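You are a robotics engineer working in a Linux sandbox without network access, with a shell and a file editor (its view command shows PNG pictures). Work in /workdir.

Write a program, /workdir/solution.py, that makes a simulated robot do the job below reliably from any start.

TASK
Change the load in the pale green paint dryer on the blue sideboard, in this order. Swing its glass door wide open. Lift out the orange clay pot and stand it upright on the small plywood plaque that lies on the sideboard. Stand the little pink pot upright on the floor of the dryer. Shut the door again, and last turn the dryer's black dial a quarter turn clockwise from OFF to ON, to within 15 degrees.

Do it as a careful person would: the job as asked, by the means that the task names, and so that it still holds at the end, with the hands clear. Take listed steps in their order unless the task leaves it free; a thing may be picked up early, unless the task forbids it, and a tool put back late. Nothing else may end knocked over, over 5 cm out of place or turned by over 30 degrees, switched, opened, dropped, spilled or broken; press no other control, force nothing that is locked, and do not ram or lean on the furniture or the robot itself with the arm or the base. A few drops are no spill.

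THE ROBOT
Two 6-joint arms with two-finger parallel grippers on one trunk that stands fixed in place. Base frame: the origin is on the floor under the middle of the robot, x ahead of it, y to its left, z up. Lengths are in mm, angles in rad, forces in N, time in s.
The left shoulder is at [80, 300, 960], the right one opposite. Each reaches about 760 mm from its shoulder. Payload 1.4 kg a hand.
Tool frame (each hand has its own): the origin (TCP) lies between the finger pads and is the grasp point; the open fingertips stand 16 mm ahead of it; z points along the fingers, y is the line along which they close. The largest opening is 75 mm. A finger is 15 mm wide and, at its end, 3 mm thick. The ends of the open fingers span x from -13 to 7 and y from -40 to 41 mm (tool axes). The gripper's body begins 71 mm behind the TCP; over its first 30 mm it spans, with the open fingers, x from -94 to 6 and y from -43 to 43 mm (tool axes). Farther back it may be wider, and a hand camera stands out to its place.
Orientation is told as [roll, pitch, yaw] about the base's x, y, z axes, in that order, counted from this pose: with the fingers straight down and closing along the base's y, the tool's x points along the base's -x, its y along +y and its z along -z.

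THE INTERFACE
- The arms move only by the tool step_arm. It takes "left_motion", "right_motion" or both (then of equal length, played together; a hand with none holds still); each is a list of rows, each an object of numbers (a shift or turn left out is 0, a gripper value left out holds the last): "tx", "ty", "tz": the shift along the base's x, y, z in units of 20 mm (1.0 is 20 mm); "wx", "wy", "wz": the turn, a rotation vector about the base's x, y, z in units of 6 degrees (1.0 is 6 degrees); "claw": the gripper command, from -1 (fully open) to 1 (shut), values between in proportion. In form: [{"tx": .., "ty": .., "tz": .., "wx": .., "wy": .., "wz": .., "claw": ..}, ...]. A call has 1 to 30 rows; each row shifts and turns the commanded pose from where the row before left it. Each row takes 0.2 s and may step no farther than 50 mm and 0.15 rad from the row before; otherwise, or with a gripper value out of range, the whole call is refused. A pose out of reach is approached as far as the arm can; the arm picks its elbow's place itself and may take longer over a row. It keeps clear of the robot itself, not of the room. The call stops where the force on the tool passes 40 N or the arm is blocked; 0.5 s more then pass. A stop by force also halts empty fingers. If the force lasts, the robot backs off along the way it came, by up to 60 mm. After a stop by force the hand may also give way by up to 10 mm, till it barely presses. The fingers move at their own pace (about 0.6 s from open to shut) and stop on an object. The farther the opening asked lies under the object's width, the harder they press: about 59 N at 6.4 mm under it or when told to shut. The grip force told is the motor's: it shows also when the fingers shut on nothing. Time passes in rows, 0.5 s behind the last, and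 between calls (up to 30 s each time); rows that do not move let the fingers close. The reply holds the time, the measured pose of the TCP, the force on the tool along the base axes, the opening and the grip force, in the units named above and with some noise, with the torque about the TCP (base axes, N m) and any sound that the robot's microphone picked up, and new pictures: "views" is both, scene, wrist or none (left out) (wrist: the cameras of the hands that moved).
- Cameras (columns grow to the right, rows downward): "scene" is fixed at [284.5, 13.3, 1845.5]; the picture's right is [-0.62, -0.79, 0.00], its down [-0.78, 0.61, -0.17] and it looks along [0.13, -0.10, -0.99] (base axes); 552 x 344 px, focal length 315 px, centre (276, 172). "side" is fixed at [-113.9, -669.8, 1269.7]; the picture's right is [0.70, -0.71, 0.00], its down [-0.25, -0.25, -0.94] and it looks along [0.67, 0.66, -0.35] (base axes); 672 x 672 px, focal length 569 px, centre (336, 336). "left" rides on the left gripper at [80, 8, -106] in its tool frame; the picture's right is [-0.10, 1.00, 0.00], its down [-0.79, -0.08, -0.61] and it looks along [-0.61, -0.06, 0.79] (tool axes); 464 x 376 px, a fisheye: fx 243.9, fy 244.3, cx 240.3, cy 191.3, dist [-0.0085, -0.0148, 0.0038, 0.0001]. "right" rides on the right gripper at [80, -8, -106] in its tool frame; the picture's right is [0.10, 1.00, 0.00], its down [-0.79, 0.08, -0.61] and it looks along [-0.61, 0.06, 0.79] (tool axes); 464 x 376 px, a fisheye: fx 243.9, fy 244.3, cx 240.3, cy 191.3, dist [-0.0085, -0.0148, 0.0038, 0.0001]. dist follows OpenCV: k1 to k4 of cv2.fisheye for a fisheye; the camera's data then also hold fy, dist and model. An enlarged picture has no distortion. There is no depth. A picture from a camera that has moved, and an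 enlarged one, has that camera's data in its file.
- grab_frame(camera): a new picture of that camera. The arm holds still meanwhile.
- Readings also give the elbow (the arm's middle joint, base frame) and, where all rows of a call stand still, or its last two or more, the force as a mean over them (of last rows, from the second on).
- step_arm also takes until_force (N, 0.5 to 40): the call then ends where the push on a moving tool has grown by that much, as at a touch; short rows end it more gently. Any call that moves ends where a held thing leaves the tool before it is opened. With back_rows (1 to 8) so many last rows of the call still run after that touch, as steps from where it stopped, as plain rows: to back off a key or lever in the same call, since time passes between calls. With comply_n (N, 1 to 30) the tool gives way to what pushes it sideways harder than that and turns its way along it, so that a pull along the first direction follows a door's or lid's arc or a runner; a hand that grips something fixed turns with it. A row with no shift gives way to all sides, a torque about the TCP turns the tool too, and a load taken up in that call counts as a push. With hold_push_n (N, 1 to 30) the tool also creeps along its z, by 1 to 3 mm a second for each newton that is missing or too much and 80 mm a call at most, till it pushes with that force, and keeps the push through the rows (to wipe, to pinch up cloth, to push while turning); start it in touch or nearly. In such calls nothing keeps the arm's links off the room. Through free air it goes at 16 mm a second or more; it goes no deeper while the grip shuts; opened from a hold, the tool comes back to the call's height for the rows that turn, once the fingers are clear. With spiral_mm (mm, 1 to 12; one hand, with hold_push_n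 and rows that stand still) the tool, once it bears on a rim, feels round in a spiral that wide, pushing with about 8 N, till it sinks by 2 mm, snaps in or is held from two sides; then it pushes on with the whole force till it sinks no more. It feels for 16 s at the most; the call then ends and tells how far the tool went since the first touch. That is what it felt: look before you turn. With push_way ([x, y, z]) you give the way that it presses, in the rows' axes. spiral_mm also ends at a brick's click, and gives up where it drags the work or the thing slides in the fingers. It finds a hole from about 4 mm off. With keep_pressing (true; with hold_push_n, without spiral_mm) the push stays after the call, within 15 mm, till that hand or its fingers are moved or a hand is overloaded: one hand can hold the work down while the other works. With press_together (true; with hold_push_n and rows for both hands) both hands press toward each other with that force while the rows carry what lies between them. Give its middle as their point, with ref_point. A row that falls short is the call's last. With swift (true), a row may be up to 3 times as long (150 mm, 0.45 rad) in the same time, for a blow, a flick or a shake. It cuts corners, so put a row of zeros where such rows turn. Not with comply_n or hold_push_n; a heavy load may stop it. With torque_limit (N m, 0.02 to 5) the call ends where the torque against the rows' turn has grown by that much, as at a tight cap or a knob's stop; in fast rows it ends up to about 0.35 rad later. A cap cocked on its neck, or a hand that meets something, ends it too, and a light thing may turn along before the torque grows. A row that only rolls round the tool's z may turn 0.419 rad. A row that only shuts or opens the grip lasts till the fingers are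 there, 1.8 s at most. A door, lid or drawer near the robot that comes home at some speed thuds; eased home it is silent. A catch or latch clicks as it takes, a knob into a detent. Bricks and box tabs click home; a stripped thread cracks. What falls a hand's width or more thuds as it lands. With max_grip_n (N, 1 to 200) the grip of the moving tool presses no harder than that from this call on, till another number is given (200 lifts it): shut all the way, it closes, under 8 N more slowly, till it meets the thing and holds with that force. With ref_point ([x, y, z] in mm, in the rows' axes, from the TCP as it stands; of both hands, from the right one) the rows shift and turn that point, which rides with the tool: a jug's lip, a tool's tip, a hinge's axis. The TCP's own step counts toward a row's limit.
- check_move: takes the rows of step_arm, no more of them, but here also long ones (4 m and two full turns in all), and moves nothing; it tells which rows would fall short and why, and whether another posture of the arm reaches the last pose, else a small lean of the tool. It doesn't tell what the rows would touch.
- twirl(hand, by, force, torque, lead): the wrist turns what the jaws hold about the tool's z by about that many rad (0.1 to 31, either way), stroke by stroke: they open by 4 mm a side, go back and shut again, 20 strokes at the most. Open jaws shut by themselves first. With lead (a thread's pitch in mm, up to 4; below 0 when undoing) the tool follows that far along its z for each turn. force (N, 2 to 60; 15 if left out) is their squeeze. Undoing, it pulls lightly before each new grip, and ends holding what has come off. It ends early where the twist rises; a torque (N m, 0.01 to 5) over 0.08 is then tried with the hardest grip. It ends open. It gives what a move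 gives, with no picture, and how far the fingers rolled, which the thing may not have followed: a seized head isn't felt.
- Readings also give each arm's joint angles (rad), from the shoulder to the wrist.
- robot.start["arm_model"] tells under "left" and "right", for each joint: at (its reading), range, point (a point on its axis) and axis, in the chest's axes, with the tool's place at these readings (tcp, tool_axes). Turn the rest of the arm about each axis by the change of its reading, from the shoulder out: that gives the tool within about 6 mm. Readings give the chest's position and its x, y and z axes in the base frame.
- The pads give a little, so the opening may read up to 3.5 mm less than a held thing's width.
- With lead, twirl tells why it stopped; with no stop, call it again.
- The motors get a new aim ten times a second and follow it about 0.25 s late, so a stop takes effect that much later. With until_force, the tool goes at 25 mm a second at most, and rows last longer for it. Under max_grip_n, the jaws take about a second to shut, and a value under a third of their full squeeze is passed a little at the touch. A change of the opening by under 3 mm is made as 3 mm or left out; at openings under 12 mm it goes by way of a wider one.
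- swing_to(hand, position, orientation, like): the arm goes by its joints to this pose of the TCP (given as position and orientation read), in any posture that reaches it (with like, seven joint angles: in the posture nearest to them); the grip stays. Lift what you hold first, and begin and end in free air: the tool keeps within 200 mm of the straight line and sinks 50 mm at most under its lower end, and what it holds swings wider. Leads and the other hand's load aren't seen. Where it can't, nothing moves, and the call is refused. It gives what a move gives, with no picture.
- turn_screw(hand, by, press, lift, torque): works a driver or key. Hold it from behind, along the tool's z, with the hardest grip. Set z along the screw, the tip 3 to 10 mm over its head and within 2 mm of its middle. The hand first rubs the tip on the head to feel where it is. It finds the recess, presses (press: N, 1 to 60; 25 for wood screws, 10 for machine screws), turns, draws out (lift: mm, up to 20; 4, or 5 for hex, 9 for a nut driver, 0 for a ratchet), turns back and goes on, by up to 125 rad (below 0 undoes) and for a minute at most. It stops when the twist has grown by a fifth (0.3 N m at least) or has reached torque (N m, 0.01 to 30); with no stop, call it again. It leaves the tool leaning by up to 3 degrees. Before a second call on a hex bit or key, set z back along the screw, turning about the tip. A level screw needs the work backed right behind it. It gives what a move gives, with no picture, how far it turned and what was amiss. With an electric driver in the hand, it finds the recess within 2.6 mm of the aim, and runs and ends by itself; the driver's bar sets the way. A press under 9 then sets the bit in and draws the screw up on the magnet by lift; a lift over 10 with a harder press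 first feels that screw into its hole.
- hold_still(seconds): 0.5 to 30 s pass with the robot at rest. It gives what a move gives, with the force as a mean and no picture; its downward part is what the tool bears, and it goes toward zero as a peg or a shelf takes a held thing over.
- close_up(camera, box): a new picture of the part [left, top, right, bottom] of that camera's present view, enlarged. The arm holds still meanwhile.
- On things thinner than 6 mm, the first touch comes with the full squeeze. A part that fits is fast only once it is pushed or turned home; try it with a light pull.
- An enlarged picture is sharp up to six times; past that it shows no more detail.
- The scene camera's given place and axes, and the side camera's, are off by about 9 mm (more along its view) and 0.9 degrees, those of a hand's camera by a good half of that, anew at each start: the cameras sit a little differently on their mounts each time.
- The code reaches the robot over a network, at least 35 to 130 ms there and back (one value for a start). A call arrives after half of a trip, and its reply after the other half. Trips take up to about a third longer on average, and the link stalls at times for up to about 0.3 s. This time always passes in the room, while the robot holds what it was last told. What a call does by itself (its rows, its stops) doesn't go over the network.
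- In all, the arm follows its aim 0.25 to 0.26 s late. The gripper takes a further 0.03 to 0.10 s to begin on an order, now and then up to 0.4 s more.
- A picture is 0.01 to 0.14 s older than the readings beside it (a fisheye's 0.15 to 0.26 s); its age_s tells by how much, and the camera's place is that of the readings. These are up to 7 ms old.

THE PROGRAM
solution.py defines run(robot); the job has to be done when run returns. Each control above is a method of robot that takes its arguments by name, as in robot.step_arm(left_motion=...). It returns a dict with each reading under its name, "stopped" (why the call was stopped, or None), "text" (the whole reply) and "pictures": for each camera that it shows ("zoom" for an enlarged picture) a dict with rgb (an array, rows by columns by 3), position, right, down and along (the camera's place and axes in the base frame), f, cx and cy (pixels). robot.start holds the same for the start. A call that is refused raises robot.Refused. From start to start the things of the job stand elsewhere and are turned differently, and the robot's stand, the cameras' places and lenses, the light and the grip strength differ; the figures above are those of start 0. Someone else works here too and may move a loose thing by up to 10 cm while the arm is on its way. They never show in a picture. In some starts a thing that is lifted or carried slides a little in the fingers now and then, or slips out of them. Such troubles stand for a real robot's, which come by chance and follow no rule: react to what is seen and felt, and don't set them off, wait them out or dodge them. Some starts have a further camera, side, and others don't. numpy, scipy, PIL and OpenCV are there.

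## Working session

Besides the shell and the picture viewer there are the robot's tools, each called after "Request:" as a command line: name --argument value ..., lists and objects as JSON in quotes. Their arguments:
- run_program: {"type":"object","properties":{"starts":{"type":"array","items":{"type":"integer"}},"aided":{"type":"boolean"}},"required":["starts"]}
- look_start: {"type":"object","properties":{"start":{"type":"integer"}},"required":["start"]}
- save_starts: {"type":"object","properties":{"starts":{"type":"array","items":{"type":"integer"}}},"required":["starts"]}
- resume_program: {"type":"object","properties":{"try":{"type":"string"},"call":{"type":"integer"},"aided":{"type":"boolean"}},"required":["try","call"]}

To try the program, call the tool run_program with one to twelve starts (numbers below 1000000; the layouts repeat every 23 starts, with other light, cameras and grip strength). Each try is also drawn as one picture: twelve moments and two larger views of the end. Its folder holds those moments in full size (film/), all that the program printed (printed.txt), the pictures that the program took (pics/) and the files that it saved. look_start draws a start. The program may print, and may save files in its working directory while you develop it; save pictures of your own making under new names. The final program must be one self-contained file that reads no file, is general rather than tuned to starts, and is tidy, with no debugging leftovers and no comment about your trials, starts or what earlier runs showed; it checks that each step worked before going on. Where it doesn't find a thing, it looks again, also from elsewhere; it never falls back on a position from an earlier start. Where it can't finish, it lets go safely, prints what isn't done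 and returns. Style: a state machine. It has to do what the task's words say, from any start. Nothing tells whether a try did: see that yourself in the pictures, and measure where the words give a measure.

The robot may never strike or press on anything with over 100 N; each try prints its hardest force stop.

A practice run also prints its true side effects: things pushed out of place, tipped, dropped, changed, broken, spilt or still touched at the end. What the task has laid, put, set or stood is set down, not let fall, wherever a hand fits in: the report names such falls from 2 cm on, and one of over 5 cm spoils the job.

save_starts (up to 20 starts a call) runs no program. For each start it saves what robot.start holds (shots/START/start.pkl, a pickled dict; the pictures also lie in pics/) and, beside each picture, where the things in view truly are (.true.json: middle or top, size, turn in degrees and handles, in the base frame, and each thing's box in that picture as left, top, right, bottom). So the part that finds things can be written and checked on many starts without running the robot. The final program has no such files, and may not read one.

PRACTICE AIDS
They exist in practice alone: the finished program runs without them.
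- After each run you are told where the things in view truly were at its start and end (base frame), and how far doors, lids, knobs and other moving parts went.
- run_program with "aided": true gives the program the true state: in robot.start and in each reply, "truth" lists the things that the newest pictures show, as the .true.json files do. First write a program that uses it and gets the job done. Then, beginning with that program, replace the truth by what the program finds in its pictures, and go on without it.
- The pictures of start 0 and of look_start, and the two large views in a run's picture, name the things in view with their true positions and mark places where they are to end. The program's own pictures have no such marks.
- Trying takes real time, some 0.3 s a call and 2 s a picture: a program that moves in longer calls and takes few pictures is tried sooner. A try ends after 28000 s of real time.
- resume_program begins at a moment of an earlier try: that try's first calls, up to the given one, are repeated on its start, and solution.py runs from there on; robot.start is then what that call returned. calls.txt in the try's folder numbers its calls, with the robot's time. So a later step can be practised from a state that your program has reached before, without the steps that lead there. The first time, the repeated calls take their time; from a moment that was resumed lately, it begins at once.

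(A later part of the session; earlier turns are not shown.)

```bash
cd /workdir; cat src/d_things.py src/e_arm.py
```

```text
# ---------------------------------------------------------------- the loose things

def convincing(fit, share):
    """Whether enough of a thing's outline is in view, and this share of that was found."""
    return fit.seen.mean() > .35 and fit.found.sum() > share * fit.seen.sum()


class Thing:
    """A loose thing on level ground, and what is known of its place.

    Its tint is a hue, a spread of hue, and the least and the most saturation; its colour weighs red, green and blue.
    """
    place = cover = fallen = None
    yaw, known = 0, False
    views = (48, 100, 120),  # for a close look: the hand's pitch, and how far back from the thing and up it is

    def lay(self, place, cover=4 * np.eye(3)):
        """Note where the thing is."""
        self.place, self.cover, self.known = place, cover, True

    def faces(self, eye, places):
        """Which of the places an eye looks down on steeply enough to make the thing out."""
        return (eye - places)[..., 2] > self.least_slope * apart(eye, places)

    def tinted(self, picture, view, places):
        """At which of the places the thing's colour shows."""
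        columns, rows = picture.project(apply(view, places + self.probes()[0].mean(0))).T
        mask = ndimage.binary_dilation(picture.tinted(*self.tint) & (picture.free > 0), iterations=2)
        return ndimage.map_coordinates(mask, [rows, columns], order=0)

    def scan(self, picture, view, poses):
        """The poses at which the thing's colour best fills its shape and stays out of its surroundings."""
        if not poses:
            return []
        poses, (inside, outside) = np.array(poses), self.probes()
        views = view @ poses
        points = np.vstack([inside, outside]) @ views[:, :3, :3].transpose(0, 2, 1) + views[:, None, :3, 3]
        pixels = picture.project(points)
        hits, seen = sample(picture.tinted(*self.tint) * np.float32(picture.free), pixels), sample(picture.free, pixels)
        k, best = len(inside), []
        score = hits[:, :k].sum(1) / (.8 * seen[:, :k].sum(1) + .2 * k) - hits[:, k:].sum(1) / (seen[:, k:].sum(1) + 1)
        while score.max() > .3 and len(best) < 3:
            best.append(poses[score.argmax()])
            score[apart(poses[:, :3, 3], best[-1][:3, 3]) < 50] = 0
        return best

    def guesses(self, picture, view, places):
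        """The best poses on some places, each turned with its x away from the eye."""
        rays = places - inverse(view)[:3, 3]
        poses = [frame(place, turn(Z * np.arctan2(y, x))) for place, (x, y, _) in zip(places, rays)]
        return self.scan(picture, view, poses)

    def fit(self, picture, view, pose, spread):
        """Fit the thing's edges, from a pose that is off by about so much; the fit's state is the new pose."""
        def posed(state):
            return pose @ frame(state[:3], turn(state[3:]))

        def edges(state):
            return self.edges(inverse(view @ posed(state))[:3, 3])
        rows = edges(np.zeros(6))
        within = picture.project(apply(view @ pose, rows[:, :3] + 7 * rows[:, 6:9]))
        matcher = Matcher(picture.likened(within, self.tint, self.colour), lambda state: [view @ posed(state)],
                          lambda state: [edges(state)], [.1] * 3 + [1e-3] * 3, self.inset)
        fit = matcher.fit(np.zeros(6), np.diag(np.square(spread)), 1.)
        return fit._replace(state=posed(fit.state))

    def find(self, picture, view, places):
        """Look for the thing where it was and on the places, and take in what shows; tells whether it does."""
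        eye = inverse(view)[:3, 3]
        places = places[self.faces(eye, places) & self.tinted(picture, view, places)]
        fits = [self.fit(picture, view, pose, self.spread) for pose in self.guesses(picture, view, places)]
        scored = [(fit.found.sum(), fit) for fit in fits if convincing(fit, .65) and fit.found.mean() > .45]
        if self.place is not None and self.faces(eye, self.place):
            fit = self.fit(picture, view, upright(self.place, self.yaw), np.multiply(self.spread, .45))
            scored += [(fit.found.sum() + 6, fit)] if convincing(fit, .6) else []
        if scored:
            fit = max(scored, key=lambda option: option[0])[1]
            self.merge(fit.state, eye, fit.found.mean())
        return bool(scored)

    def merge(self, pose, eye, share):
        """Weigh a sighting against the known place; its range is less sure from afar and where little shows."""
        place, self.yaw = pose[:3, 3], heading(pose)
        ray = (place - eye) * [1, 1, 0]
        cover = (np.outer(ray, ray) / (140 * share ** 2) ** 2 + np.eye(3)) / share ** 2
        if self.known:
            prior, miss = self.cover + 6 * np.eye(3), place - self.place
            weight = np.linalg.inv(prior + cover)
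            if miss @ weight @ miss < 12:
                place, cover = self.place + prior @ weight @ miss, prior - prior @ weight @ prior
        self.lay(place, cover)


class Pot(Thing):
    """A flower pot: a cone under a straight rim band. Its frame stands in the middle of its foot.

    Its sizes are the radii of the foot, of the cone's top and of the band, and the heights of the band's two edges.
    """
    spread, inset, least_slope = (8, 8, 1.1, .01, .01, .01), .72, -.1

    def __init__(self, name, sizes, tint, colour):
        self.name, self.tint, self.colour = name, tint, colour
        self.foot, self.neck, self.radius, self.band, self.height = sizes
        self.opening = min(75, 2 * self.radius + 14)
        self.fallen = Fallen(self)

    def hull(self, count=16):
        """Points on the pot's outside, so many to a ring."""
        ring = circle(count)
        return np.vstack([ring * self.foot, ring * (self.foot + self.neck) / 2 + Z * self.band / 2,
                          ring * self.radius + Z * self.band, ring * self.radius + Z * self.height])

    def grip(self, pitch, rise, roll):
        """The pot's pose in the frame of a tool whose fingers end at this share of its height."""
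        dip = 16 * np.sin(np.radians(pitch)) + 7 * np.cos(np.radians(pitch))
        return inverse(aim(Z * (dip + rise * self.height), 0, pitch) @ upright([0, 0, 0], roll))

    def probes(self):
        """Points that show inside and outside the pot when it is seen along x."""
        levels = [(self.foot, .1), ((self.foot + self.neck) / 2, .4), (self.radius, .87)]
        inside = [[0, k * (radius - 3), z * self.height] for radius, z in levels for k in (-1, -.5, 0, .5, 1)]
        outside = [[0, k * (radius + 6), z * self.height] for radius, z in levels for k in (-1, 1)]
        return (np.array(inside + [[3 - self.foot, 0, 2], [0, 0, self.height - 3]]),
                np.array(outside + [[-self.foot - 4, 0, -4], [self.radius, 0, self.height + 12]]))

    def edges(self, eye):
        """The samples of the silhouette, for an eye in the pot's frame."""
        bearing, distance = np.arctan2(eye[1], eye[0]), max(np.hypot(*eye[:2]), 2 * self.radius)

        def out(angle):
            return np.array([np.cos(bearing + angle), np.sin(bearing + angle), 0])
        rows = []
        for sign in (-1, 1):
            way = out(sign * np.arccos(min(.95, (self.foot + (self.neck - self.foot) * eye[2] / self.band) / distance)))
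            top = max(4, .9 * self.band - self.radius * .45 * max(0, eye[2] - self.band) / distance)
            radius = np.interp(top, [0, self.band], [self.foot, self.neck])
            rows.append(edge(way * self.foot, way * radius + Z * top, -way, BRIGHT, 3))
            way = out(sign * np.arccos(self.radius / distance))
            rows.append(edge(way * self.radius + Z * self.band, way * self.radius + Z * self.height, -way, BRIGHT, 3))
        for angle in np.linspace(-1.05, 1.05, 13):
            for radius, z, far, inward in ((self.foot, 0, eye[2] < 0, Z),
                                           (self.radius, self.height, eye[2] > self.height, -Z)):
                way = out(angle + np.pi * far)
                rows.append(np.r_[way * radius + Z * z, np.cross(Z, way), inward, BRIGHT])
        return np.vstack(rows)

    def in_hand(self, picture, mount, held):
        """The pot's pose in the tool's frame, found near the one it had; None where it doesn't show there."""
        picture = picture.beside(self.tint)
        near, far = (self.fit(picture, inverse(mount), held, (x, 1.5, z, .03, .08, .01)) for x, z in ((4, 5), (9, 11)))
        fit = far if far.found.sum() > near.found.sum() + 3 else near
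        return fit.state if convincing(fit, .7) else None


class Fallen(Thing):
    """A pot on its side. Its frame lies on the ground under the band's middle, and x leads from mouth to foot."""
    spread, inset, least_slope = (8, 8, 1.1, .01, .01, .25), .72, -.3
    views = (62, 40, 150), (58, 85, 200), (56, 140, 260)

    def __init__(self, pot):
        self.name, self.tint, self.colour, self.radius = pot.name, pot.tint, pot.colour, pot.radius
        lean, middle = np.arctan2(pot.band, pot.radius - pot.foot), (pot.band + pot.height) / 2
        self.rest = frame(np.sin(lean) * np.array([middle, 0, pot.foot]), turn(-Y * lean))  # the pot's own frame
        self.middle, self.points = apply(self.rest, Z * middle), apply(self.rest, pot.hull(48))

    def probes(self):
        """Points that show inside and outside the pot when it is seen along x, whichever way it points."""
        ring = np.roll(circle(12), 1, 1) * self.radius
        return self.middle + np.vstack([ring * .3, ring * .7]), self.middle + ring * 1.5

    def edges(self, eye):
        """The samples of the silhouette: its outermost point in each direction across the view."""
        ahead, rays = (self.middle - eye) / np.linalg.norm(self.middle - eye), self.points - eye
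        outs = circle(48)[:, :2] @ np.linalg.svd([ahead])[2][1:]
        places = self.points[(outs @ rays.T / (rays @ ahead)).argmax(1)]
        return np.hstack([places, np.cross(ahead, outs), -outs, np.tile(BRIGHT, (len(outs), 1))])

    def guesses(self, picture, view, places):
        poses = [] if self.known else super().guesses(picture, view, places)[:2]
        return [pose @ upright([0, 0, 0], yaw) for pose in poses for yaw in range(0, 360, 30)]

    def find(self, picture, view, places):
        """The pot's mouth is full of shadows, so only the edges round its colour count."""
        return super().find(picture.beside(self.tint, hollow=True), view, places)


class Plaque(Thing):
    """The plywood plaque: a board with one pointed end. Its frame lies in the middle of its top."""
    name, tint, colour, radius, height = 'plaque', (46, 20, .14, .62), (.7, .3, -.8), 48, 6
    spread, inset, least_slope = (8, 8, 1.5, .003, .003, .2), .2, .18
    CORNERS = np.array([[-43, -30, 0], [37, -30, 0], [49, 0, 0], [37, 30, 0], [-43, 30, 0]], float)

    def probes(self):
        rim = np.vstack(np.linspace(self.CORNERS, np.roll(self.CORNERS, -1, 0), 3, endpoint=False, axis=1))
        return np.vstack([rim * .85, rim[::3] * .4]), rim * 1.35 - Z * 4

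    def edges(self, eye):
        rows = []
        for start, end in zip(self.CORNERS, np.roll(self.CORNERS, -1, 0)):
            inward = np.cross(Z, end - start) / np.linalg.norm(end - start)
            drop = Z * self.height * ((eye - start) @ inward < 0)
            rows.append(edge(start - drop, end - drop, inward, BRIGHT, 5))
        return np.vstack(rows)

    def guesses(self, picture, view, places):
        poses = [upright(place, yaw) for place in places[::len(places) // 800 + 1] for yaw in range(0, 360, 15)]
        return [pose @ upright([0, 0, 0], flip) for pose in self.scan(picture, view, poses) for flip in (0, 180)]


def clay_pot():
    return Pot('orange pot', (18.6, 29, 33, 42, 56.4), (24, 13, .58, 1), (.9, -1.1, -.1))


def pink_pot():
    return Pot('pink pot', (13.6, 21.2, 23.9, 30, 40.4), (345, 24, .22, .72), (1, -1.4, .4))


# ---------------------------------------------------------------- the arms

def blend(start, end, pace):
    """The poses of a straight way, at most pace mm and a matching turn apart."""
    step = gap(start, end)
    count = int(max(np.linalg.norm(step[:3]) / pace, np.linalg.norm(step[3:]) / min(.1, pace / 200))) + 1
    return [moved(start, step * (k + 1) / count) for k in range(count)]


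def through(corners, pace):
    """The poses of a way through some corners."""
    legs = [leg for leg in zip(corners, corners[1:]) if not np.allclose(*leg, rtol=0, atol=1e-6)]
    return [pose for leg in legs for pose in blend(*leg, pace)]


def shifted(pose, shift):
    return frame(shift) @ pose


def backed(pose, distance, rise=0):
    """A tool pose drawn back level by so many mm, and raised."""
    ahead = pose[:3, 2] * [1, 1, 0]
    return shifted(pose, Z * rise - distance * ahead / np.linalg.norm(ahead))


def upright(place, yaw):
    return frame(place, turn(Z * np.radians(yaw)))


def heading(pose):
    return np.degrees(np.arctan2(pose[1, 0], pose[0, 0]))


def apart(one, other):
    """The level distance between two places."""
    return np.linalg.norm(np.subtract(one, other)[..., :2], axis=-1)


class Arm:
    """Moves one tool to true poses in the site frame, leading each joint by the slack of its friction."""
    SLACK = np.array([.003, .011, .007, .006, .003, .004])

    def __init__(self, robot, side, belief):
        self.robot, self.side, self.belief, self.chain = robot, side, belief, belief.chains[side]
        self.sign = 1 if side == 'left' else -1
        self.reading = Reading(robot.start, side)
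        self.command, self.goal = self.reading.pose, self.reading.joints
        self.slack, self.rising = np.array([-self.SLACK, self.SLACK]), np.zeros(6, int)
        self.stopped, self.adrift, self.parked = None, False, False
        self.pot = self.held = self.origin = None  # the load, its pose in the tool's frame and where it came from
        self.span = 0                              # how wide the fingers stood when they were last known to hold it

    @property
    def pose(self):
        return self.belief.tool(self.side, self.reading)

    def bearing(self, place):
        """The yaw, in degrees, at which the arm points straight at a place."""
        way = place - apply(inverse(self.belief.site()) @ self.chain.chest, self.chain.points[0])
        return np.degrees(np.arctan2(way[1], way[0]))

    def course(self, poses, leeway):
        """The joints' readings for some poses in turn; None if one is farther out of reach than the leeway."""
        course, site, offsets = [self.reading.joints], self.belief.site(), self.belief.state[Belief.OFFSETS[self.side]]
        for pose in poses:
            joints, miss = self.chain.solve(site @ pose, course[-1], offsets)
            if miss > leeway:
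                return None
            course.append(joints)
        return course

    def reaches(self, poses, leeway=.3):
        return self.course(poses, leeway) is not None

    def call(self, rows, views='none', **options):
        """Send rows, and note the readings and any stop."""
        reply = self.robot.step_arm(**{self.side + '_motion': rows}, views=views, **options)
        self.reading = Reading(reply, self.side)
        self.stopped = reply['stopped'] or next((key for key in reply if 'out of reach' in key), None)
        if self.stopped:
            self.reading = Reading(self.robot.hold_still(seconds=1), self.side)
            self.command, self.adrift = self.reading.pose, True
            self.span = np.inf if 'left the tool' in self.stopped else self.span
        return reply

    def resume(self):
        """A stop leaves the robot's own aim unsure: take it from where a move through free air has ended."""
        self.call([{}] * 3)
        self.command, self.adrift = moved(self.command, gap(self.chain.forward(self.goal), self.reading.pose)), False

    def drive(self, commands):
        """Send poses as the readings count them."""
        rows, self.parked = [], False
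        for command in through([self.command, *commands], 45):
            step = gap(self.command, command)
            values = np.r_[step[:3] / 20, np.degrees(step[3:]) / 6].tolist()
            rows.append(dict(zip(('tx', 'ty', 'tz', 'wx', 'wy', 'wz'), values)))
            self.command = command
        rows.append({})
        for first in range(0, len(rows), 30):
            self.call(rows[first:first + 30])
            if self.stopped:
                raise Trouble(f'the {self.side} hand was stopped: {self.stopped}')

    def follow(self, poses):
        """Go through true poses."""
        joints, commands = self.course(poses, 7), []
        if joints is None:
            raise Trouble(f'the {self.side} hand cannot reach {poses[-1][:3, 3].round()}')
        for before, self.goal in zip(joints, joints[1:]):
            self.rising = np.where(np.abs(self.goal - before) > .001, self.goal > before, self.rising)
            commands.append(self.chain.forward(self.goal + self.slack[self.rising, range(6)]))
        self.drive(commands)

    def move(self, pose, pace):
        self.follow(blend(self.pose, pose, pace))

    def learn(self):
        """Correct the slack by how far the joints fell short of a slow move through free air."""
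        self.slack[self.rising, range(6)] += .7 * (self.goal - self.reading.joints)
        self.slack = self.slack.clip(np.outer([-3.5, -1], self.SLACK), np.outer([1, 3.5], self.SLACK))

    def reach(self, pose, pace=10, tolerance=1.8, by=()):
        """Go to a pose and correct the miss; a miss that stays comes from a touch, and tells nothing of the slack."""
        slack = self.slack.copy()
        for k in range(4):
            self.follow(through([self.pose, *(() if k else by), pose], pace))
            self.learn()
            if np.linalg.norm(gap(self.pose, pose)[:3]) < tolerance:
                return
        self.slack = slack

    def open(self, width=75):
        if abs(self.reading.width - width) > 2:
            self.call([{'claw': 1 - width / 37.5}, {}, {}, {}])

    def close(self, force):
        """Grip with a force; tells the width of what is held."""
        self.call([{'claw': 1}, {}, {}, {}, {}], max_grip_n=force)
        self.span = self.reading.width
        return self.span

    def holds(self):
        return abs(self.reading.width - self.span) < 6

    def picture(self):
        return Picture(self.call([{}], views='wrist'), self.side)
```

```bash
cd /workdir; cat src/f_plan.py
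```

```text
# ---------------------------------------------------------------- keeping clear

def shell(*sections):
    """Points on the surface of a body through rectangular sections, each given as z, two x and two y."""
    points = []
    for near, far in zip(sections, sections[1:]):
        cuts = np.linspace(near, far, int(abs(near[0] - far[0]) / 15) + 2)
        for k, (z, *sides) in enumerate(cuts):
            xs, ys = np.meshgrid(*(np.linspace(a, b, int(abs(b - a) / 16) + 2) for a, b in (sides[:2], sides[2:])))
            outer = np.isin(xs, sides[:2]) | np.isin(ys, sides[2:]) | (k == 0)
            points.append(np.c_[xs[outer], ys[outer], np.full(outer.sum(), z)])
    return np.vstack(points)


def drum(middle, axis, radius, length):
    """Points on the side of a cylinder that lies along the tool's x, y or z."""
    ring = [np.roll([0, np.cos(a), np.sin(a)], axis) * radius for a in np.arange(0, 2 * np.pi, np.pi / 8)]
    stations = np.linspace(-length / 2, length / 2, length // 12 + 2)
    return np.vstack([middle + np.eye(3)[axis] * along + ring for along in stations])


@lru_cache
def hand(width):
    """Points on a gripper, its wrist and its camera, in the tool's frame."""
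    finger = shell((16, -6, 7, 0, 3), (-20, -46, 8, 0, 14), (-54, -91, 8, 0, 24), (-66, -91, 8, 0, 26)) + Y * width / 2
    body = (shell((-70, -92, 8, -44, 44), (-85, -92, 8, -44, 44)),
            shell((-85, -91, -70, -22, 22), (-115, -91, -70, -22, 22)))
    wrist = drum([-44, 0, -140], 2, 29, 110), drum([-118.5, 0, -166.5], 0, 28.5, 63), drum([-44, 0, -240], 1, 32, 70)
    camera = drum([86, 0, -113], 1, 16.5, 36), np.linspace([0, 0, -122], [75, 0, -112], 6)
    return np.vstack([finger, finger * [1, -1, 1], *body, *wrist, *camera])


def strain(clearances, ease):
    """The cost of passing obstacles at these distances; it fades over some times the ease."""
    return 2000 * np.exp(-clearances / ease).sum(-1)


# The pot's pose in the site frame and in the tool's frame, the way in and the fingers' opening.
Grasp = namedtuple('Grasp', 'cost pose held approach opening')


class Room:
    """Chooses grasps and ways that keep a hand and its load clear of what stands about."""
    # Ways from a grasp outward: how far back and how far up.
    LEVEL = (0, 0), (22, 4), (45, 12), (62, 30), (78, 55)
    STEEP = (0, 0), (12, 16), (30, 34), (48, 48), (68, 62)
    DEEP = (0, 0), (25, 0), (55, 1), (115, 5), (145, 30)
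    # Kinds of grasp: extra cost, way in, pitches, and the rise and roll of the grip.
    GRASPS = [(0, LEVEL, (27, 30, 33, 37, 42, 49), .25, 0), (80, LEVEL, (24, 27, 30, 33, 37, 42, 49), .4, 0),
              (80, STEEP, (32, 37, 42, 49, 57, 67), .25, 0), (130, STEEP, (32, 37, 42, 49, 57), .42, 9),
              (130, STEEP, (32, 37, 42, 49, 57), .42, -9), (190, STEEP, (32, 37, 42, 49, 57), .42, 16),
              (190, STEEP, (32, 37, 42, 49, 57), .42, -16)]
    # Pitches and heights over the dryer's floor at which the hand fits between its ceiling and the sideboard.
    FLAT = (15, 51.6), (17, 47.8), (20, 43), (24, 36)
    # Ways of setting a pot down: extra cost, degrees of lean and mm over the ground.
    CONCESSIONS = [(0, 0, 0), (200, 3, 0), (200, -3, 0), (250, 0, 4),
                   (400, 3, 4), (400, -3, 4), (500, 7, 2), (500, -7, 2)]
    # The costs up to which a way is tight, barely free, or may brush the dryer.
    TIGHT, TOO_TIGHT, BRUSHING = 400, 1300, 3600

    def __init__(self, belief, pots, plaque):
        self.belief, self.pots, self.plaque = belief, pots, plaque

    def obstacles(self, ignored):
        """Each one's frame, its box and the radius by which that is widened sideways."""
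        front, back, end = self.belief.state[[Belief.FRONT, Belief.BACK, Belief.END]]
        found = [(self.belief.sideboard(), np.array([[front, -1000, -400], [back, end, 0]]), 0), (np.eye(4), KNOB, 0)]
        for axis, side in ((0, 1), (1, 0), (1, 1), (2, 0), (2, 1)):
            wall = BODY.copy()
            wall[1 - side, axis] = CAVITY[side, axis]
            found.append((np.eye(4), wall, 0))
        found += [(swung(self.belief.door), box, 0) for box in (DOOR, HANDLE)]
        for thing in (*self.pots, self.plaque):
            if thing.place is not None and thing is not ignored:
                foot = thing.place * [1, 1, thing is not self.plaque]
                found.append((frame(foot), np.outer([0, thing.height], Z), thing.radius))
        return found

    def clearances(self, poses, points, ignored=None):
        """How far points that ride on each of the poses stay from each obstacle."""
        poses, points, columns = np.array(poses), np.c_[points, np.ones(len(points))].T.astype(np.float32), []
        for pose, box, radius in self.obstacles(ignored):
            local = (frame(-box.mean(0)) @ inverse(pose) @ poses)[:, :3].astype(np.float32) @ points
            half = np.float32(np.ptp(box, axis=0)[:, None] / 2)
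            x, y, z = np.square((np.abs(local) - half).clip(0)).transpose(1, 0, 2)
            level = np.square((np.sqrt(x + y) - radius).clip(0)) if radius else x + y
            columns.append(np.sqrt((level + z).min(1)))
        return np.stack(columns, 1)

    def ground(self, thing):
        """The places at which a thing may stand."""
        front, back, end = self.belief.state[[Belief.FRONT, Belief.BACK, Belief.END]]
        xs, ys = np.meshgrid(np.arange(front, min(back, 220), 5), np.arange(-720, end, 5))
        places = apply(self.belief.sideboard(), np.c_[xs.ravel(), ys.ravel(), np.zeros(xs.size)])
        inside, covered = (((places > box[0]) & (places < box[1]))[:, :2].all(1) for box in (CAVITY, BODY))
        places[inside, 2] = FLOOR
        places = places[inside | ~covered]
        if thing is self.plaque:
            places = places[places[:, 2] == 0] + Z * thing.height
        elif self.plaque.place is not None:
            places[apart(places, self.plaque.place) < 35, 2] = self.plaque.height
        return places

    def grasp(self, arm, pot, held, places, approach, limit, opening=None, turns=range(-55, 56, 5)):
        """The best upright pose of a pot, on one of the places, that an open hand reaches and leaves freely."""
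        opening, spare = opening or pot.opening, 0 if approach is self.DEEP else 4
        options = [(rank, turned, upright(place, arm.bearing(place) + turned))
                   for rank, place in enumerate(places) for turned in turns]
        ways = [[backed(pose @ inverse(held), *step) for step in ((0, spare), *approach)] for _, _, pose in options]
        gaps = self.clearances(np.concatenate(ways), hand(opening), pot).reshape(len(ways), len(ways[0]), -1).min(1)
        extras, best = np.array([6 * rank + (turned / 9) ** 2 for rank, turned, _ in options]), None
        for bound, k in sorted(zip(strain(gaps, 2.5) + extras, range(len(ways)))):
            if bound < limit and arm.reaches([shifted(ways[k][0], spare * (2 * X + Z)), *ways[k]]):
                least = self.clearances(through(ways[k], 8), hand(opening), pot).min(0).clip(None, gaps[k])
                cost = strain(least, 2.5) + extras[k]
                if cost < limit and least.min() > 1:
                    best, limit = Grasp(cost, options[k][2], held, approach, opening), cost
        return best

    def fetch(self, arm, pot):
        """The best flat grasp of a pot deep in the dryer or by its wall, short of its middle if need be; or None."""
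        options = []
        for (pitch, height), short in product(self.FLAT, (0, 8, 14, 19, 23, 27, 30)):
            beyond = max(0, short - 15) / pot.radius
            opening, extra = 2 * pot.radius * np.sqrt(1 - beyond ** 2) + 6, 8 * short + 12000 * beyond ** 2
            limit = min([self.BRUSHING] + [option.cost - extra for option in options])
            if height < pot.height + 5 and (beyond == 0 or height > pot.band):
                held = inverse(aim([-short, 0, height], 0, pitch))
                grasp = self.grasp(arm, pot, held, [pot.place], self.DEEP, limit, opening)
                options += [grasp._replace(cost=grasp.cost + extra)] if grasp else []
        return min(options, key=lambda option: option.cost, default=None)

    def transfer(self, arm, pot, places, limit):
        """The best grasp of a pot that lets the arm set it on one of the places, or None."""
        options = []
        for extra, approach, pitches, *grip in self.GRASPS:
            if any(option.cost < 2.2 * extra for option in options):
                break
            for pitch in pitches:
                take = self.grasp(arm, pot, pot.grip(pitch, *grip), [pot.place], approach, limit)
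                put = take and self.grasp(arm, pot, take.held, places, self.LEVEL, self.TIGHT)
                if put:
                    options.append(take._replace(cost=take.cost + put.cost + extra + ((pitch - 38) / 4) ** 2))
        return min(options, key=lambda option: option.cost, default=None)

    def righting(self, arm, pot):
        """The best grasp of a fallen pot by its band, and the pose in which the hand then stands it up."""
        fallen, options = pot.fallen, []
        places = np.array([[x, y, 0] for y in range(-60, -560, -25) for x in (-64, -78)])
        gaps = self.clearances([upright(place + 5 * Z, arm.bearing(place)) for place in places], fallen.points, pot)
        places = sorted(places[gaps.min(1) > 4], key=lambda place: abs(arm.bearing(place) - 8))
        turns = [(fallen.yaw - arm.bearing(fallen.place) + 180) % 360 - 180]
        for pitch in range(-3, 22, 6):
            held = inverse(aim(fallen.middle, 0, pitch))
            take = self.grasp(arm, pot, held, [fallen.place], self.STEEP, self.TOO_TIGHT, turns=turns)
            put = take and self.grasp(arm, pot, held @ fallen.rest, places, self.LEVEL, self.TIGHT, turns=(-20, 0, 20))
            options += [(take, put)] if put else []
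        if not options:
            raise Trouble(f'the {pot.name} cannot be stood up as it lies')
        return min(options, key=lambda option: option[0].cost + option[1].cost)

    def delivery(self, arm, places):
        """How to set the held pot on one of the places, and the way there; if need be it leans or hovers a little."""
        options = []
        for extra, lean, hover in self.CONCESSIONS:
            limit = min([self.TOO_TIGHT] + [put.cost - extra for put, _ in options])
            held = arm.held @ frame(-hover * Z, turn(Y * np.radians(lean)))
            put = limit > 0 and self.grasp(arm, arm.pot, held, places, self.LEVEL, limit)
            way = put and self.carriage(arm, held, put.pose)
            if way:
                options.append((put._replace(cost=put.cost + extra), way))
        if not options:
            raise Trouble(f'the {arm.pot.name} cannot be set down as it is held')
        return options[-1]

    def carriage(self, arm, held, goal):
        """The tool's poses on the lowest clear way that takes the held pot to just over an upright pose, or None."""
        start, tool = arm.pose @ held, inverse(held)
        points = apply(tool, np.vstack([hand(round(arm.reading.width)), apply(arm.held, arm.pot.hull())]))
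        heights = np.array([12, 18, 24, 26, 29, 33, 42, 54, 68, 82])
        (x0, y0), (x1, y1), options = start[:2, 3], goal[:2, 3], []
        for lane in [None] + [-78, -66, -45, -15, 20] * int(abs(y1 - y0) > 40):
            corners = np.array([[x0, y0], [x1, y1]] if lane is None else [[x0, y0], [lane, y0], [lane, y1], [x1, y1]])
            legs = [np.linspace(a, b, int(apart(a, b) / 12) + 1, endpoint=False) for a, b in zip(corners, corners[1:])]
            track = np.vstack([*legs, corners[-1]])
            strides = np.r_[0, apart(track[1:], track[:-1])]
            progress = np.r_[0, np.cumsum(np.abs(np.diff(track, axis=0)) @ [.2, 1] + 1e-6)]
            yaws = np.interp(progress, progress[[0, -1]], [heading(start), heading(goal)])
            poses = np.array([[upright([*place, z], yaw) for z in heights] for place, yaw in zip(track, yaws)])
            costs = strain(self.clearances(np.concatenate(poses), points, arm.pot), 2).reshape(len(track), -1) + heights
            chosen = range(len(track)), ndimage.maximum_filter1d(costs.argmin(1), 3)
            if costs[chosen][2:].max(initial=0) < self.TOO_TIGHT:
                options.append((costs[chosen] @ strides, [pose @ tool for pose in poses[chosen]]))
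        return next((way for _, way in sorted(options, key=lambda option: option[0]) if arm.reaches(way, 5)), None)

    def passage(self, arm, goal):
        """The poses of the best way of an empty hand to a pose: straight, or back, up, over and down."""
        start, points, options = arm.pose, hand(round(arm.reading.width)), []
        exits = start, backed(start, 55), backed(start, 130), shifted(start, -90 * X)
        for *ends, height in product(exits, (goal, backed(goal, 55)), (0, 120, 200, 290)):
            tops = [shifted(pose, Z * max(0, height - pose[2, 3])) for pose in ends]
            corners = [start, ends[0], *tops, ends[1], goal]
            way = [start] + through(corners, 18)
            gaps = self.clearances(way, points)
            if (gaps >= np.minimum(3, gaps[[0, -1]].min(0) - 1)).all():
                options.append((len(way) + strain(gaps, 4).sum(), corners))
        for _, corners in sorted(options, key=lambda option: option[0]):
            way = through(corners, 22)
            if arm.reaches(way, 3):
                return way
        raise Trouble(f'there is no clear way for the {arm.side} hand')
```

```bash
cd /workdir; cat src/g_job.py
```

```text
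# ---------------------------------------------------------------- the job

def on_handle(angle):
    """The tool's pose when it holds the handle of a door that is open by so many degrees."""
    return aim(apply(swung(angle), GRIP), -15 - .28 * angle, 18)


class Job:
    """The state machine: each state looks, does or checks one step, and returns the state that follows."""
    STEPS = ['open the door', 'stand the orange pot on the plaque', 'stand the pink pot in the dryer',
             'shut the door', 'turn the dial']
    WIDE = 106
    # Places for a pot: on the dryer's floor, at that floor's front, and for handing over.
    INSIDE = [[x, y, FLOOR] for x in (54, 46, 39) for y in (5, -12, 22)]
    SILL = [40, 5, FLOOR]
    STAGE = [[x, y, 0] for x in (-54, -64) for y in (-20, -50, 10)]
    # Place, yaw and pitch from which to look for the dryer (base frame, mirrored for the right hand) and for things.
    SURVEY = [([330, 220, 1000], 18, 16), ([300, 260, 1040], 10, 8),
              ([330, 170, 1040], 28, 20), ([290, 300, 1000], 0, 20)]
    LOOKOUTS = [('right', [-130, -310, 190], 0, 50), ('right', [-150, -450, 150], -10, 50),
                ('left', [-120, 10, 110], -12, 33), ('right', [-160, -220, 130], 5, 50),
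                ('right', [-200, -90, 150], 15, 50), ('left', [-210, 30, 270], -15, 60),
                ('right', [-190, -560, 170], -25, 50), ('right', [-50, -330, 150], 10, 40)]

    def __init__(self, robot):
        self.robot, self.belief = robot, Belief(robot.start)
        self.arms = {side: Arm(robot, side, self.belief) for side in ('left', 'right')}
        self.left, self.right = self.arms.values()
        self.clay, self.pink, self.plaque = clay_pot(), pink_pot(), Plaque()
        self.room = Room(self.belief, [self.clay, self.pink], self.plaque)
        self.active, self.tipped, self.oriented, self.done = None, None, False, 0
        self.faults = Trouble, robot.Refused, ValueError, cv2.error  # the last two: a picture with nothing to fit

    def run(self):
        """Go from state to state until the job is done or the troubles go on too long."""
        state, troubles = self.survey, Counter()
        for _ in range(50):
            try:
                state = state()
            except self.faults as trouble:
                print('Trouble:', trouble)
                state = self.recover
                troubles[str(trouble)] += 1
            if state is None or troubles.total() > 12 or 4 in troubles.values():
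                break
        self.withdraw()
        print('Not done: ' + ', '.join(self.STEPS[self.done:]) if self.STEPS[self.done:] else 'The job is done.')

    def next_step(self):
        steps = self.open_door, self.unload, self.load, self.shut_door, self.switch_on, None
        return self.stand_up if self.tipped else steps[self.done]

    def advance(self):
        self.done += 1
        return self.next_step()

    # ------------------------------------------------------------ states

    def survey(self):
        """Each hand finds its own fingertips and the dryer."""
        for arm in self.arms.values() if self.active else ():
            self.park(arm)
        for arm in self.arms.values():
            calibrated = False
            for k, (place, yaw, pitch) in enumerate(self.SURVEY):
                arm.drive(blend(arm.command, aim(np.multiply(place, [1, arm.sign, 1]), -yaw * arm.sign, pitch), 30))
                picture = arm.picture()
                calibrated = calibrated or self.belief.calibrate(picture)
                if self.active:
                    found = self.belief.rediscover(picture, range(0, 111, 5))
                else:
                    found = (calibrated or k > 1) and self.belief.acquire(picture)
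                if found:
                    break
            else:
                raise Trouble(f'the {arm.side} hand does not see the dryer')
        self.oriented = True
        return self.next_step()

    def open_door(self):
        """Swing the door until it shows wide open."""
        if self.belief.door > 95:
            return self.advance()
        self.seek(self.pink, self.plaque)
        self.swing(self.WIDE)
        return self.open_door

    def unload(self):
        """Move the orange pot until it shows on the plaque."""
        self.seek(self.clay, self.plaque)
        if apart(self.clay.place, self.plaque.place) < 12:
            return self.advance()
        self.shift(self.clay, lambda: [self.plaque.place])
        return self.unload

    def load(self):
        """Move the pink pot until it shows on the dryer's floor."""
        self.seek(self.pink)
        if (np.abs(self.pink.place - [80, 5, FLOOR]) < [52, 65, 5]).all():
            return self.review
        self.shift(self.pink, lambda: self.INSIDE)
        return self.load

    def review(self):
        """Before the door is shut, see that the orange pot still stands on the plaque."""
        self.clay.known = False
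        self.seek(self.clay)
        if apart(self.clay.place, self.plaque.place) < 20:
            return self.advance()
        self.plaque.known, self.done = False, 1
        return self.unload

    def shut_door(self):
        """Swing the door until it shows shut."""
        if self.belief.door < 2.5:
            return self.advance()
        self.belief.expect_door(self.belief.door, 4)
        self.swing(-2)
        return self.shut_door

    def switch_on(self):
        """Turn the dial until its mark shows at ON."""
        arm = self.right
        front = aim(DIAL - 85 * X, 0, 20)
        self.travel(arm, front, 30)
        angle = self.belief.dial(self.look(arm, must_match=True))
        if angle is None:
            arm.reach(backed(front, -25, 12))
            angle = self.belief.dial(self.look(arm, must_match=True))
        if angle is None:
            raise Trouble("the dial's mark does not show")
        if angle > 81:
            return self.advance()
        self.twist(arm, angle)
        return self.switch_on

    def stand_up(self):
        """Take a pot that has tipped over by its band, and set it on its foot where the arm has room to turn it."""
        arm, pot, self.tipped = self.right, self.tipped, None
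        pot.fallen.known = False
        self.seek(pot.fallen)
        pot.place = pot.fallen.place
        take, put = self.room.righting(arm, pot)
        if self.take(arm, pot.fallen, take):
            arm.pot, arm.origin, arm.held = pot, pot.place, put.held
            way = self.room.carriage(arm, take.held, put.pose) or self.lose(pot, 'cannot be carried as it lies')
            arm.follow(through([arm.pose, *way, shifted(put.pose, 22 * Z) @ inverse(put.held)], 13))
            self.release(arm)
        return self.next_step()

    def recover(self):
        """Free the working hand, and take up the first step that is not done."""
        arm = self.active
        if arm and arm.pot:
            with suppress(*self.faults):
                self.bring(arm, lambda: [*self.STAGE, arm.origin])
            self.release(arm)
        elif arm:
            arm.open(75 if 0 < self.done < 3 else 45)
        return self.next_step() if self.oriented else self.survey

    # ------------------------------------------------------------ looking

    def bodies(self, ignored=None):
        """The pots' hulls, which hide what lies behind them."""
        poses = {pot: frame(pot.place) for pot in self.room.pots if pot.known}
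        poses.update({arm.pot: arm.pose @ arm.held for arm in self.arms.values() if arm.pot})
        return [apply(pose, pot.hull()) for pot, pose in poses.items() if pot is not ignored]

    def look(self, arm, must_match=False):
        """Take a picture and correct the belief by it."""
        picture, bodies = arm.picture(), self.bodies()
        if self.belief.observe(picture, bodies):
            return picture
        if self.belief.rediscover(picture, [self.belief.door], bodies):
            for thing in self.clay, self.pink, self.plaque:
                thing.known = False
        elif must_match:
            self.oriented = False
            raise Trouble('the dryer does not show where it was expected')
        return picture

    def sight(self, thing, picture):
        """Find a thing in a picture, near its place if that is known and in view; tells whether it shows."""
        view = inverse(self.belief.camera(picture))
        picture, places = picture.without(self.bodies(thing), view, 3), self.room.ground(thing)
        if thing.place is not None:
            pixels = picture.project(apply(view, thing.place + thing.probes()[0]))
            in_view = sample(picture.free, pixels[None]).mean() > .5
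            places = places[apart(places, thing.place) < (130 * in_view if thing.known else 220)]
        return thing.find(picture, view, places)

    def check(self, thing, picture):
        """Tells whether a thing shows as it should; a pot that shows on its side is a trouble."""
        thing.known = self.sight(thing, picture)
        if not thing.known and thing.fallen:
            thing.fallen.place, thing.fallen.known = thing.place, False
            if self.sight(thing.fallen, picture):
                self.tipped, thing.place = thing, thing.fallen.place
                raise Trouble(f'the {thing.name} has tipped over')
        return thing.known

    def lookouts(self, thing):
        """The arms and poses from which to look for a thing, the most promising first."""
        spot = thing.place if thing.place is not None else np.array([0, 0 if thing is self.clay else -320, 0])
        found = [(self.arms[side], aim(*pose)) for side, *pose in self.LOOKOUTS]
        found.sort(key=lambda lookout: abs(lookout[1][1, 3] - spot[1]))
        if thing.place is not None and spot[2] < FLOOR - 3:
            nearest = min(self.arms.values(), key=lambda arm: apart(arm.pose[:3, 3], spot))
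            found[:0] = [(nearest, backed(aim(spot, nearest.bearing(spot), pitch), *way)) for pitch, *way in thing.views]
        return [(arm, pose) for arm, pose in found
                if arm.reaches([pose]) and self.room.clearances([pose], hand(75)).min() > 15]

    def seek(self, *things):
        """Look from one place after another for those of the things whose place is not known."""
        for thing in things:
            for arm, pose in [] if thing.known else self.lookouts(thing):
                self.travel(arm, pose)
                picture = self.look(arm)
                for other in things:
                    if not other.known:
                        self.check(other, picture)
                if thing.known:
                    break
            if not thing.known:
                raise Trouble(f'the {thing.name} is not to be found')

    def lose(self, thing, why):
        thing.known = False
        raise Trouble(f'the {thing.name} {why}')

    # ------------------------------------------------------------ moving

    def park(self, arm):
        """Bring an empty hand back to the trunk."""
        if not arm.parked:
            arm.follow(self.room.passage(arm, inverse(self.belief.site()) @ aim([320, 300 * arm.sign, 1080], 0, 35)))
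            if arm.adrift:
                arm.resume()
            arm.parked = True

    def travel(self, arm, pose, width=75):
        """Bring an empty hand to a pose, with the other one out of the way."""
        self.park(self.right if arm is self.left else self.left)
        self.active = arm
        if np.linalg.norm(gap(arm.pose, pose)[:3]) > 8:
            arm.follow(self.room.passage(arm, pose))
            if arm.adrift:
                arm.resume()
                arm.move(pose, 15)
        arm.open(width)

    def swing(self, goal):
        """Take the door by its handle and swing it to an angle."""
        arm = self.left
        self.travel(arm, backed(on_handle(self.belief.door), 90, 25), 45)
        self.look(arm, must_match=True)
        arm.reach(backed(on_handle(self.belief.door), 40), tolerance=5)
        self.look(arm, must_match=True)
        start = self.belief.door
        arm.reach(on_handle(start), tolerance=2.5)
        self.oriented = False
        try:
            if not 6 < arm.close(20) < 15:
                raise Trouble("the fingers missed the door's handle")
            angles = np.r_[-2:10:1, 10:self.WIDE + 1:3]
            angles = angles[angles > start] if goal > start else angles[angles < start][::-1]
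            arm.follow([on_handle(angle) for angle in [*angles, goal]])
            self.oriented = arm.reading.width > 6
        finally:
            misses = [apart(apply(swung(angle), GRIP), arm.pose[:3, 3]) for angle in range(111)]
            self.belief.expect_door(np.argmin(misses), 3)
            self.belief.allow_slide(2)
            arm.open(45)
            arm.move(backed(arm.pose, 55), 10)
        if not self.oriented:
            raise Trouble("the door's handle slipped out of the fingers")
        self.look(arm, must_match=True)

    def twist(self, arm, angle):
        """Take the dial by its ridge and turn it from this angle to its stop."""
        def turned(grasp, degrees):
            return about(DIAL, X * np.radians(degrees)) @ grasp
        angle = angle if angle > 10 else 0
        for yaw, pitch in product((0, -5, -10, -15), (12, 18)):
            grasp = aim(DIAL + [-30, 0, 1], yaw, pitch)
            way = [turned(grasp, degrees) for degrees in np.linspace(angle, 93, 24)]
            out = [shifted(way[-1], -20 * X), shifted(turned(grasp, 45), -40 * X), aim(DIAL - 85 * X, 0, 20)]
            if arm.reaches([*way, turned(grasp, 98), shifted(out[0], -15 * X)]):
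                break
        arm.reach(shifted(way[0], -24 * X), tolerance=3)
        self.look(arm, must_match=True)
        arm.reach(way[0], 6, 1.5)
        if not 6 < arm.close(20) < 16:
            raise Trouble('the fingers missed the dial')
        arm.follow(way)
        arm.open(30)
        arm.follow(through([arm.pose, *out], 12))

    def shift(self, pot, goals):
        """Carry a pot to one of the goals, or else bring it to where a better grasp can be taken."""
        plan = self.choose(pot, goals, Room.TIGHT)
        if not plan and pot.place[2] > FLOOR - 5 and apart(pot.place, self.SILL) > 15:
            return self.draw(pot)
        arm, grasp, targets = plan or self.choose(pot, goals, Room.TOO_TIGHT) or self.lose(pot, 'cannot be reached')
        if self.take(arm, pot, grasp):
            arm.pot, arm.origin, arm.held = pot, pot.place, inverse(arm.pose) @ frame(pot.place, grasp.pose[:3, :3])
            arm.reach(shifted(arm.pose, 6 * Z), 4, 4)
            self.bring(arm, targets)
            self.release(arm)

    def choose(self, pot, goals, limit):
        """The arm and the grasp that serve best, and their targets: the goals, or the stage in front of the dryer."""
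        plans = []
        for targets, extra in [(goals, 0)] + [(lambda: self.STAGE, 120)] * int(apart(pot.place, self.STAGE).min() > 12):
            for arm in sorted(self.arms.values(), key=lambda arm: abs(arm.bearing(pot.place))):
                if any(cost < extra + 150 for cost, *_ in plans):
                    break
                grasp = self.room.transfer(arm, pot, targets(), limit)
                if grasp:
                    plans.append((grasp.cost + extra, arm, grasp, targets))
        return min(plans, key=lambda plan: plan[0])[1:] if plans else None

    def draw(self, pot):
        """Slide a pot from the back or the side of the dryer's floor to its front, never bearing down on it."""
        plans = [(self.room.fetch(arm, pot), arm) for arm in self.arms.values()]
        grasp, arm = min(plans, key=lambda plan: plan[0].cost if plan[0] else np.inf)
        if not grasp:
            self.lose(pot, 'cannot be reached')
        if self.take(arm, pot, grasp):
            start, goal = (upright(place + 1.5 * Z, heading(grasp.pose)) @ inverse(grasp.held)
                           for place in (pot.place, self.SILL))
            try:
                for pose in through([start, backed(start, 12), goal], 20):
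                    arm.reach(pose, 5, 2.5)
                pot.lay(np.r_[(arm.pose @ grasp.held)[:2, 3], FLOOR])
            finally:
                arm.open(min(pot.opening, grasp.opening + 6))
            self.leave(arm, pot, grasp.approach)

    def take(self, arm, pot, grasp):
        """Close in on a pot, looking at each stage, and grip it; gives up where it stands elsewhere by now."""
        def stage(k):
            return backed(frame(pot.place, grasp.pose[:3, :3]) @ inverse(grasp.held), *grasp.approach[k])
        stages, leeway = ((4, 2, 1, 0), 5) if grasp.approach is Room.DEEP else ((4, 2, 0), 12)
        self.travel(arm, stage(4), grasp.opening)
        for last, k in zip(stages, stages[1:]):
            if not self.check(pot, self.look(arm)):
                raise Trouble(f'the {pot.name} is not where it was')
            if apart(pot.place, grasp.pose[:3, 3]) > leeway:
                return False
            arm.reach(stage(k), tolerance=2 + k, by=map(stage, range(last - 1, k, -1)))
        if not grasp.opening - 21 < arm.close(15) < 2 * pot.radius + 1.5:
            arm.open(grasp.opening)
            arm.follow(through([arm.pose, *map(stage, range(1, 5))], 10))
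            self.lose(pot, 'was missed by the fingers')
        return True

    def inspect(self, arm):
        """See that a pot is still in the hand, and how it lies there."""
        pot, picture = arm.pot, self.look(arm)
        pot.lay((arm.pose @ arm.held)[:3, 3])
        held = pot.in_hand(picture, self.belief.mount(picture), arm.held)
        if held is not None and arm.reading.width > pot.radius:
            arm.held, arm.span = moved(arm.held, gap(arm.held, held) * [1, 1, 1, 0, 1, 0]), arm.reading.width
        if not arm.holds():
            raise Trouble(f'the {pot.name} slipped out of the fingers')
        return picture

    def bring(self, arm, goals):
        """Carry the held pot in short stretches, looking after each, to just over one of the goals."""
        pot, sure = arm.pot, False
        for _ in range(14):
            picture = self.inspect(arm)
            for other in self.room.pots:
                if other is not pot and other.known and apart(other.place, pot.place) < 200:
                    self.sight(other, picture)
            if apart(goals()[0], self.plaque.place) < 1 and apart(pot.place, self.plaque.place) < 200:
                seen = self.sight(self.plaque, picture)
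                if not seen and not sure and apart(pot.place, self.plaque.place) < 75:
                    seen = self.peek(arm)
                sure = apart(pot.place, self.plaque.place) < 75 and (seen or sure)
            put, way = self.room.delivery(arm, goals())
            if np.abs(gap(arm.pose @ put.held, put.pose)[:3] / [4, 4, 24]).max() < 1:
                arm.held = put.held
                return
            count = len(way) if len(way) < 9 else min(14, len(way) - 5)
            arm.follow(through([arm.pose, *way[:count]], 13))
            arm.learn()
        raise Trouble(f'the {pot.name} does not get to its place')

    def peek(self, arm):
        """Raise the hand with its load until its camera sees the plaque."""
        for _ in range(3):
            arm.move(shifted(arm.pose, 20 * Z), 10)
            if self.sight(self.plaque, self.inspect(arm)):
                return True
        self.lose(self.plaque, 'is not where it lay')

    def let_go(self, arm):
        """Lower the held pot onto what is under it, and open the hand."""
        pot, foot = arm.pot, arm.pose @ arm.held
        places = self.room.ground(pot)
        ground = places[apart(places, foot[:3, 3]).argmin(), 2]
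        with suppress(*self.faults):
            for _ in range(3 * arm.holds()):
                arm.move(upright([*foot[:2, 3], ground - 2], heading(foot)) @ inverse(arm.held), 4)
                arm.learn()
                if (arm.pose @ arm.held)[2, 3] < ground + 1.5:
                    break
        pot.lay(np.r_[(arm.pose @ arm.held)[:2, 3], ground])
        arm.pot = None
        arm.open(pot.opening)

    def release(self, arm):
        pot = arm.pot
        self.let_go(arm)
        self.leave(arm, pot, Room.LEVEL)

    def leave(self, arm, pot, way):
        """Draw the open hand back from a pot, and see that it stands."""
        arm.follow(through([backed(arm.pose, *step) for step in way], 10))
        picture = self.look(arm)
        if not self.check(pot, picture):
            raise Trouble(f'the {pot.name} does not stand where it left the hand')
        if apart(pot.place, self.plaque.place) < 100:
            self.check(self.plaque, picture)

    def withdraw(self):
        """Set down whatever is still held, and take both hands away."""
        for arm in self.arms.values() if self.active else ():
            with suppress(*self.faults):
                if arm.pot:
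                    self.let_go(arm)
                self.park(arm)


def run(robot):
    Job(robot).run()
```

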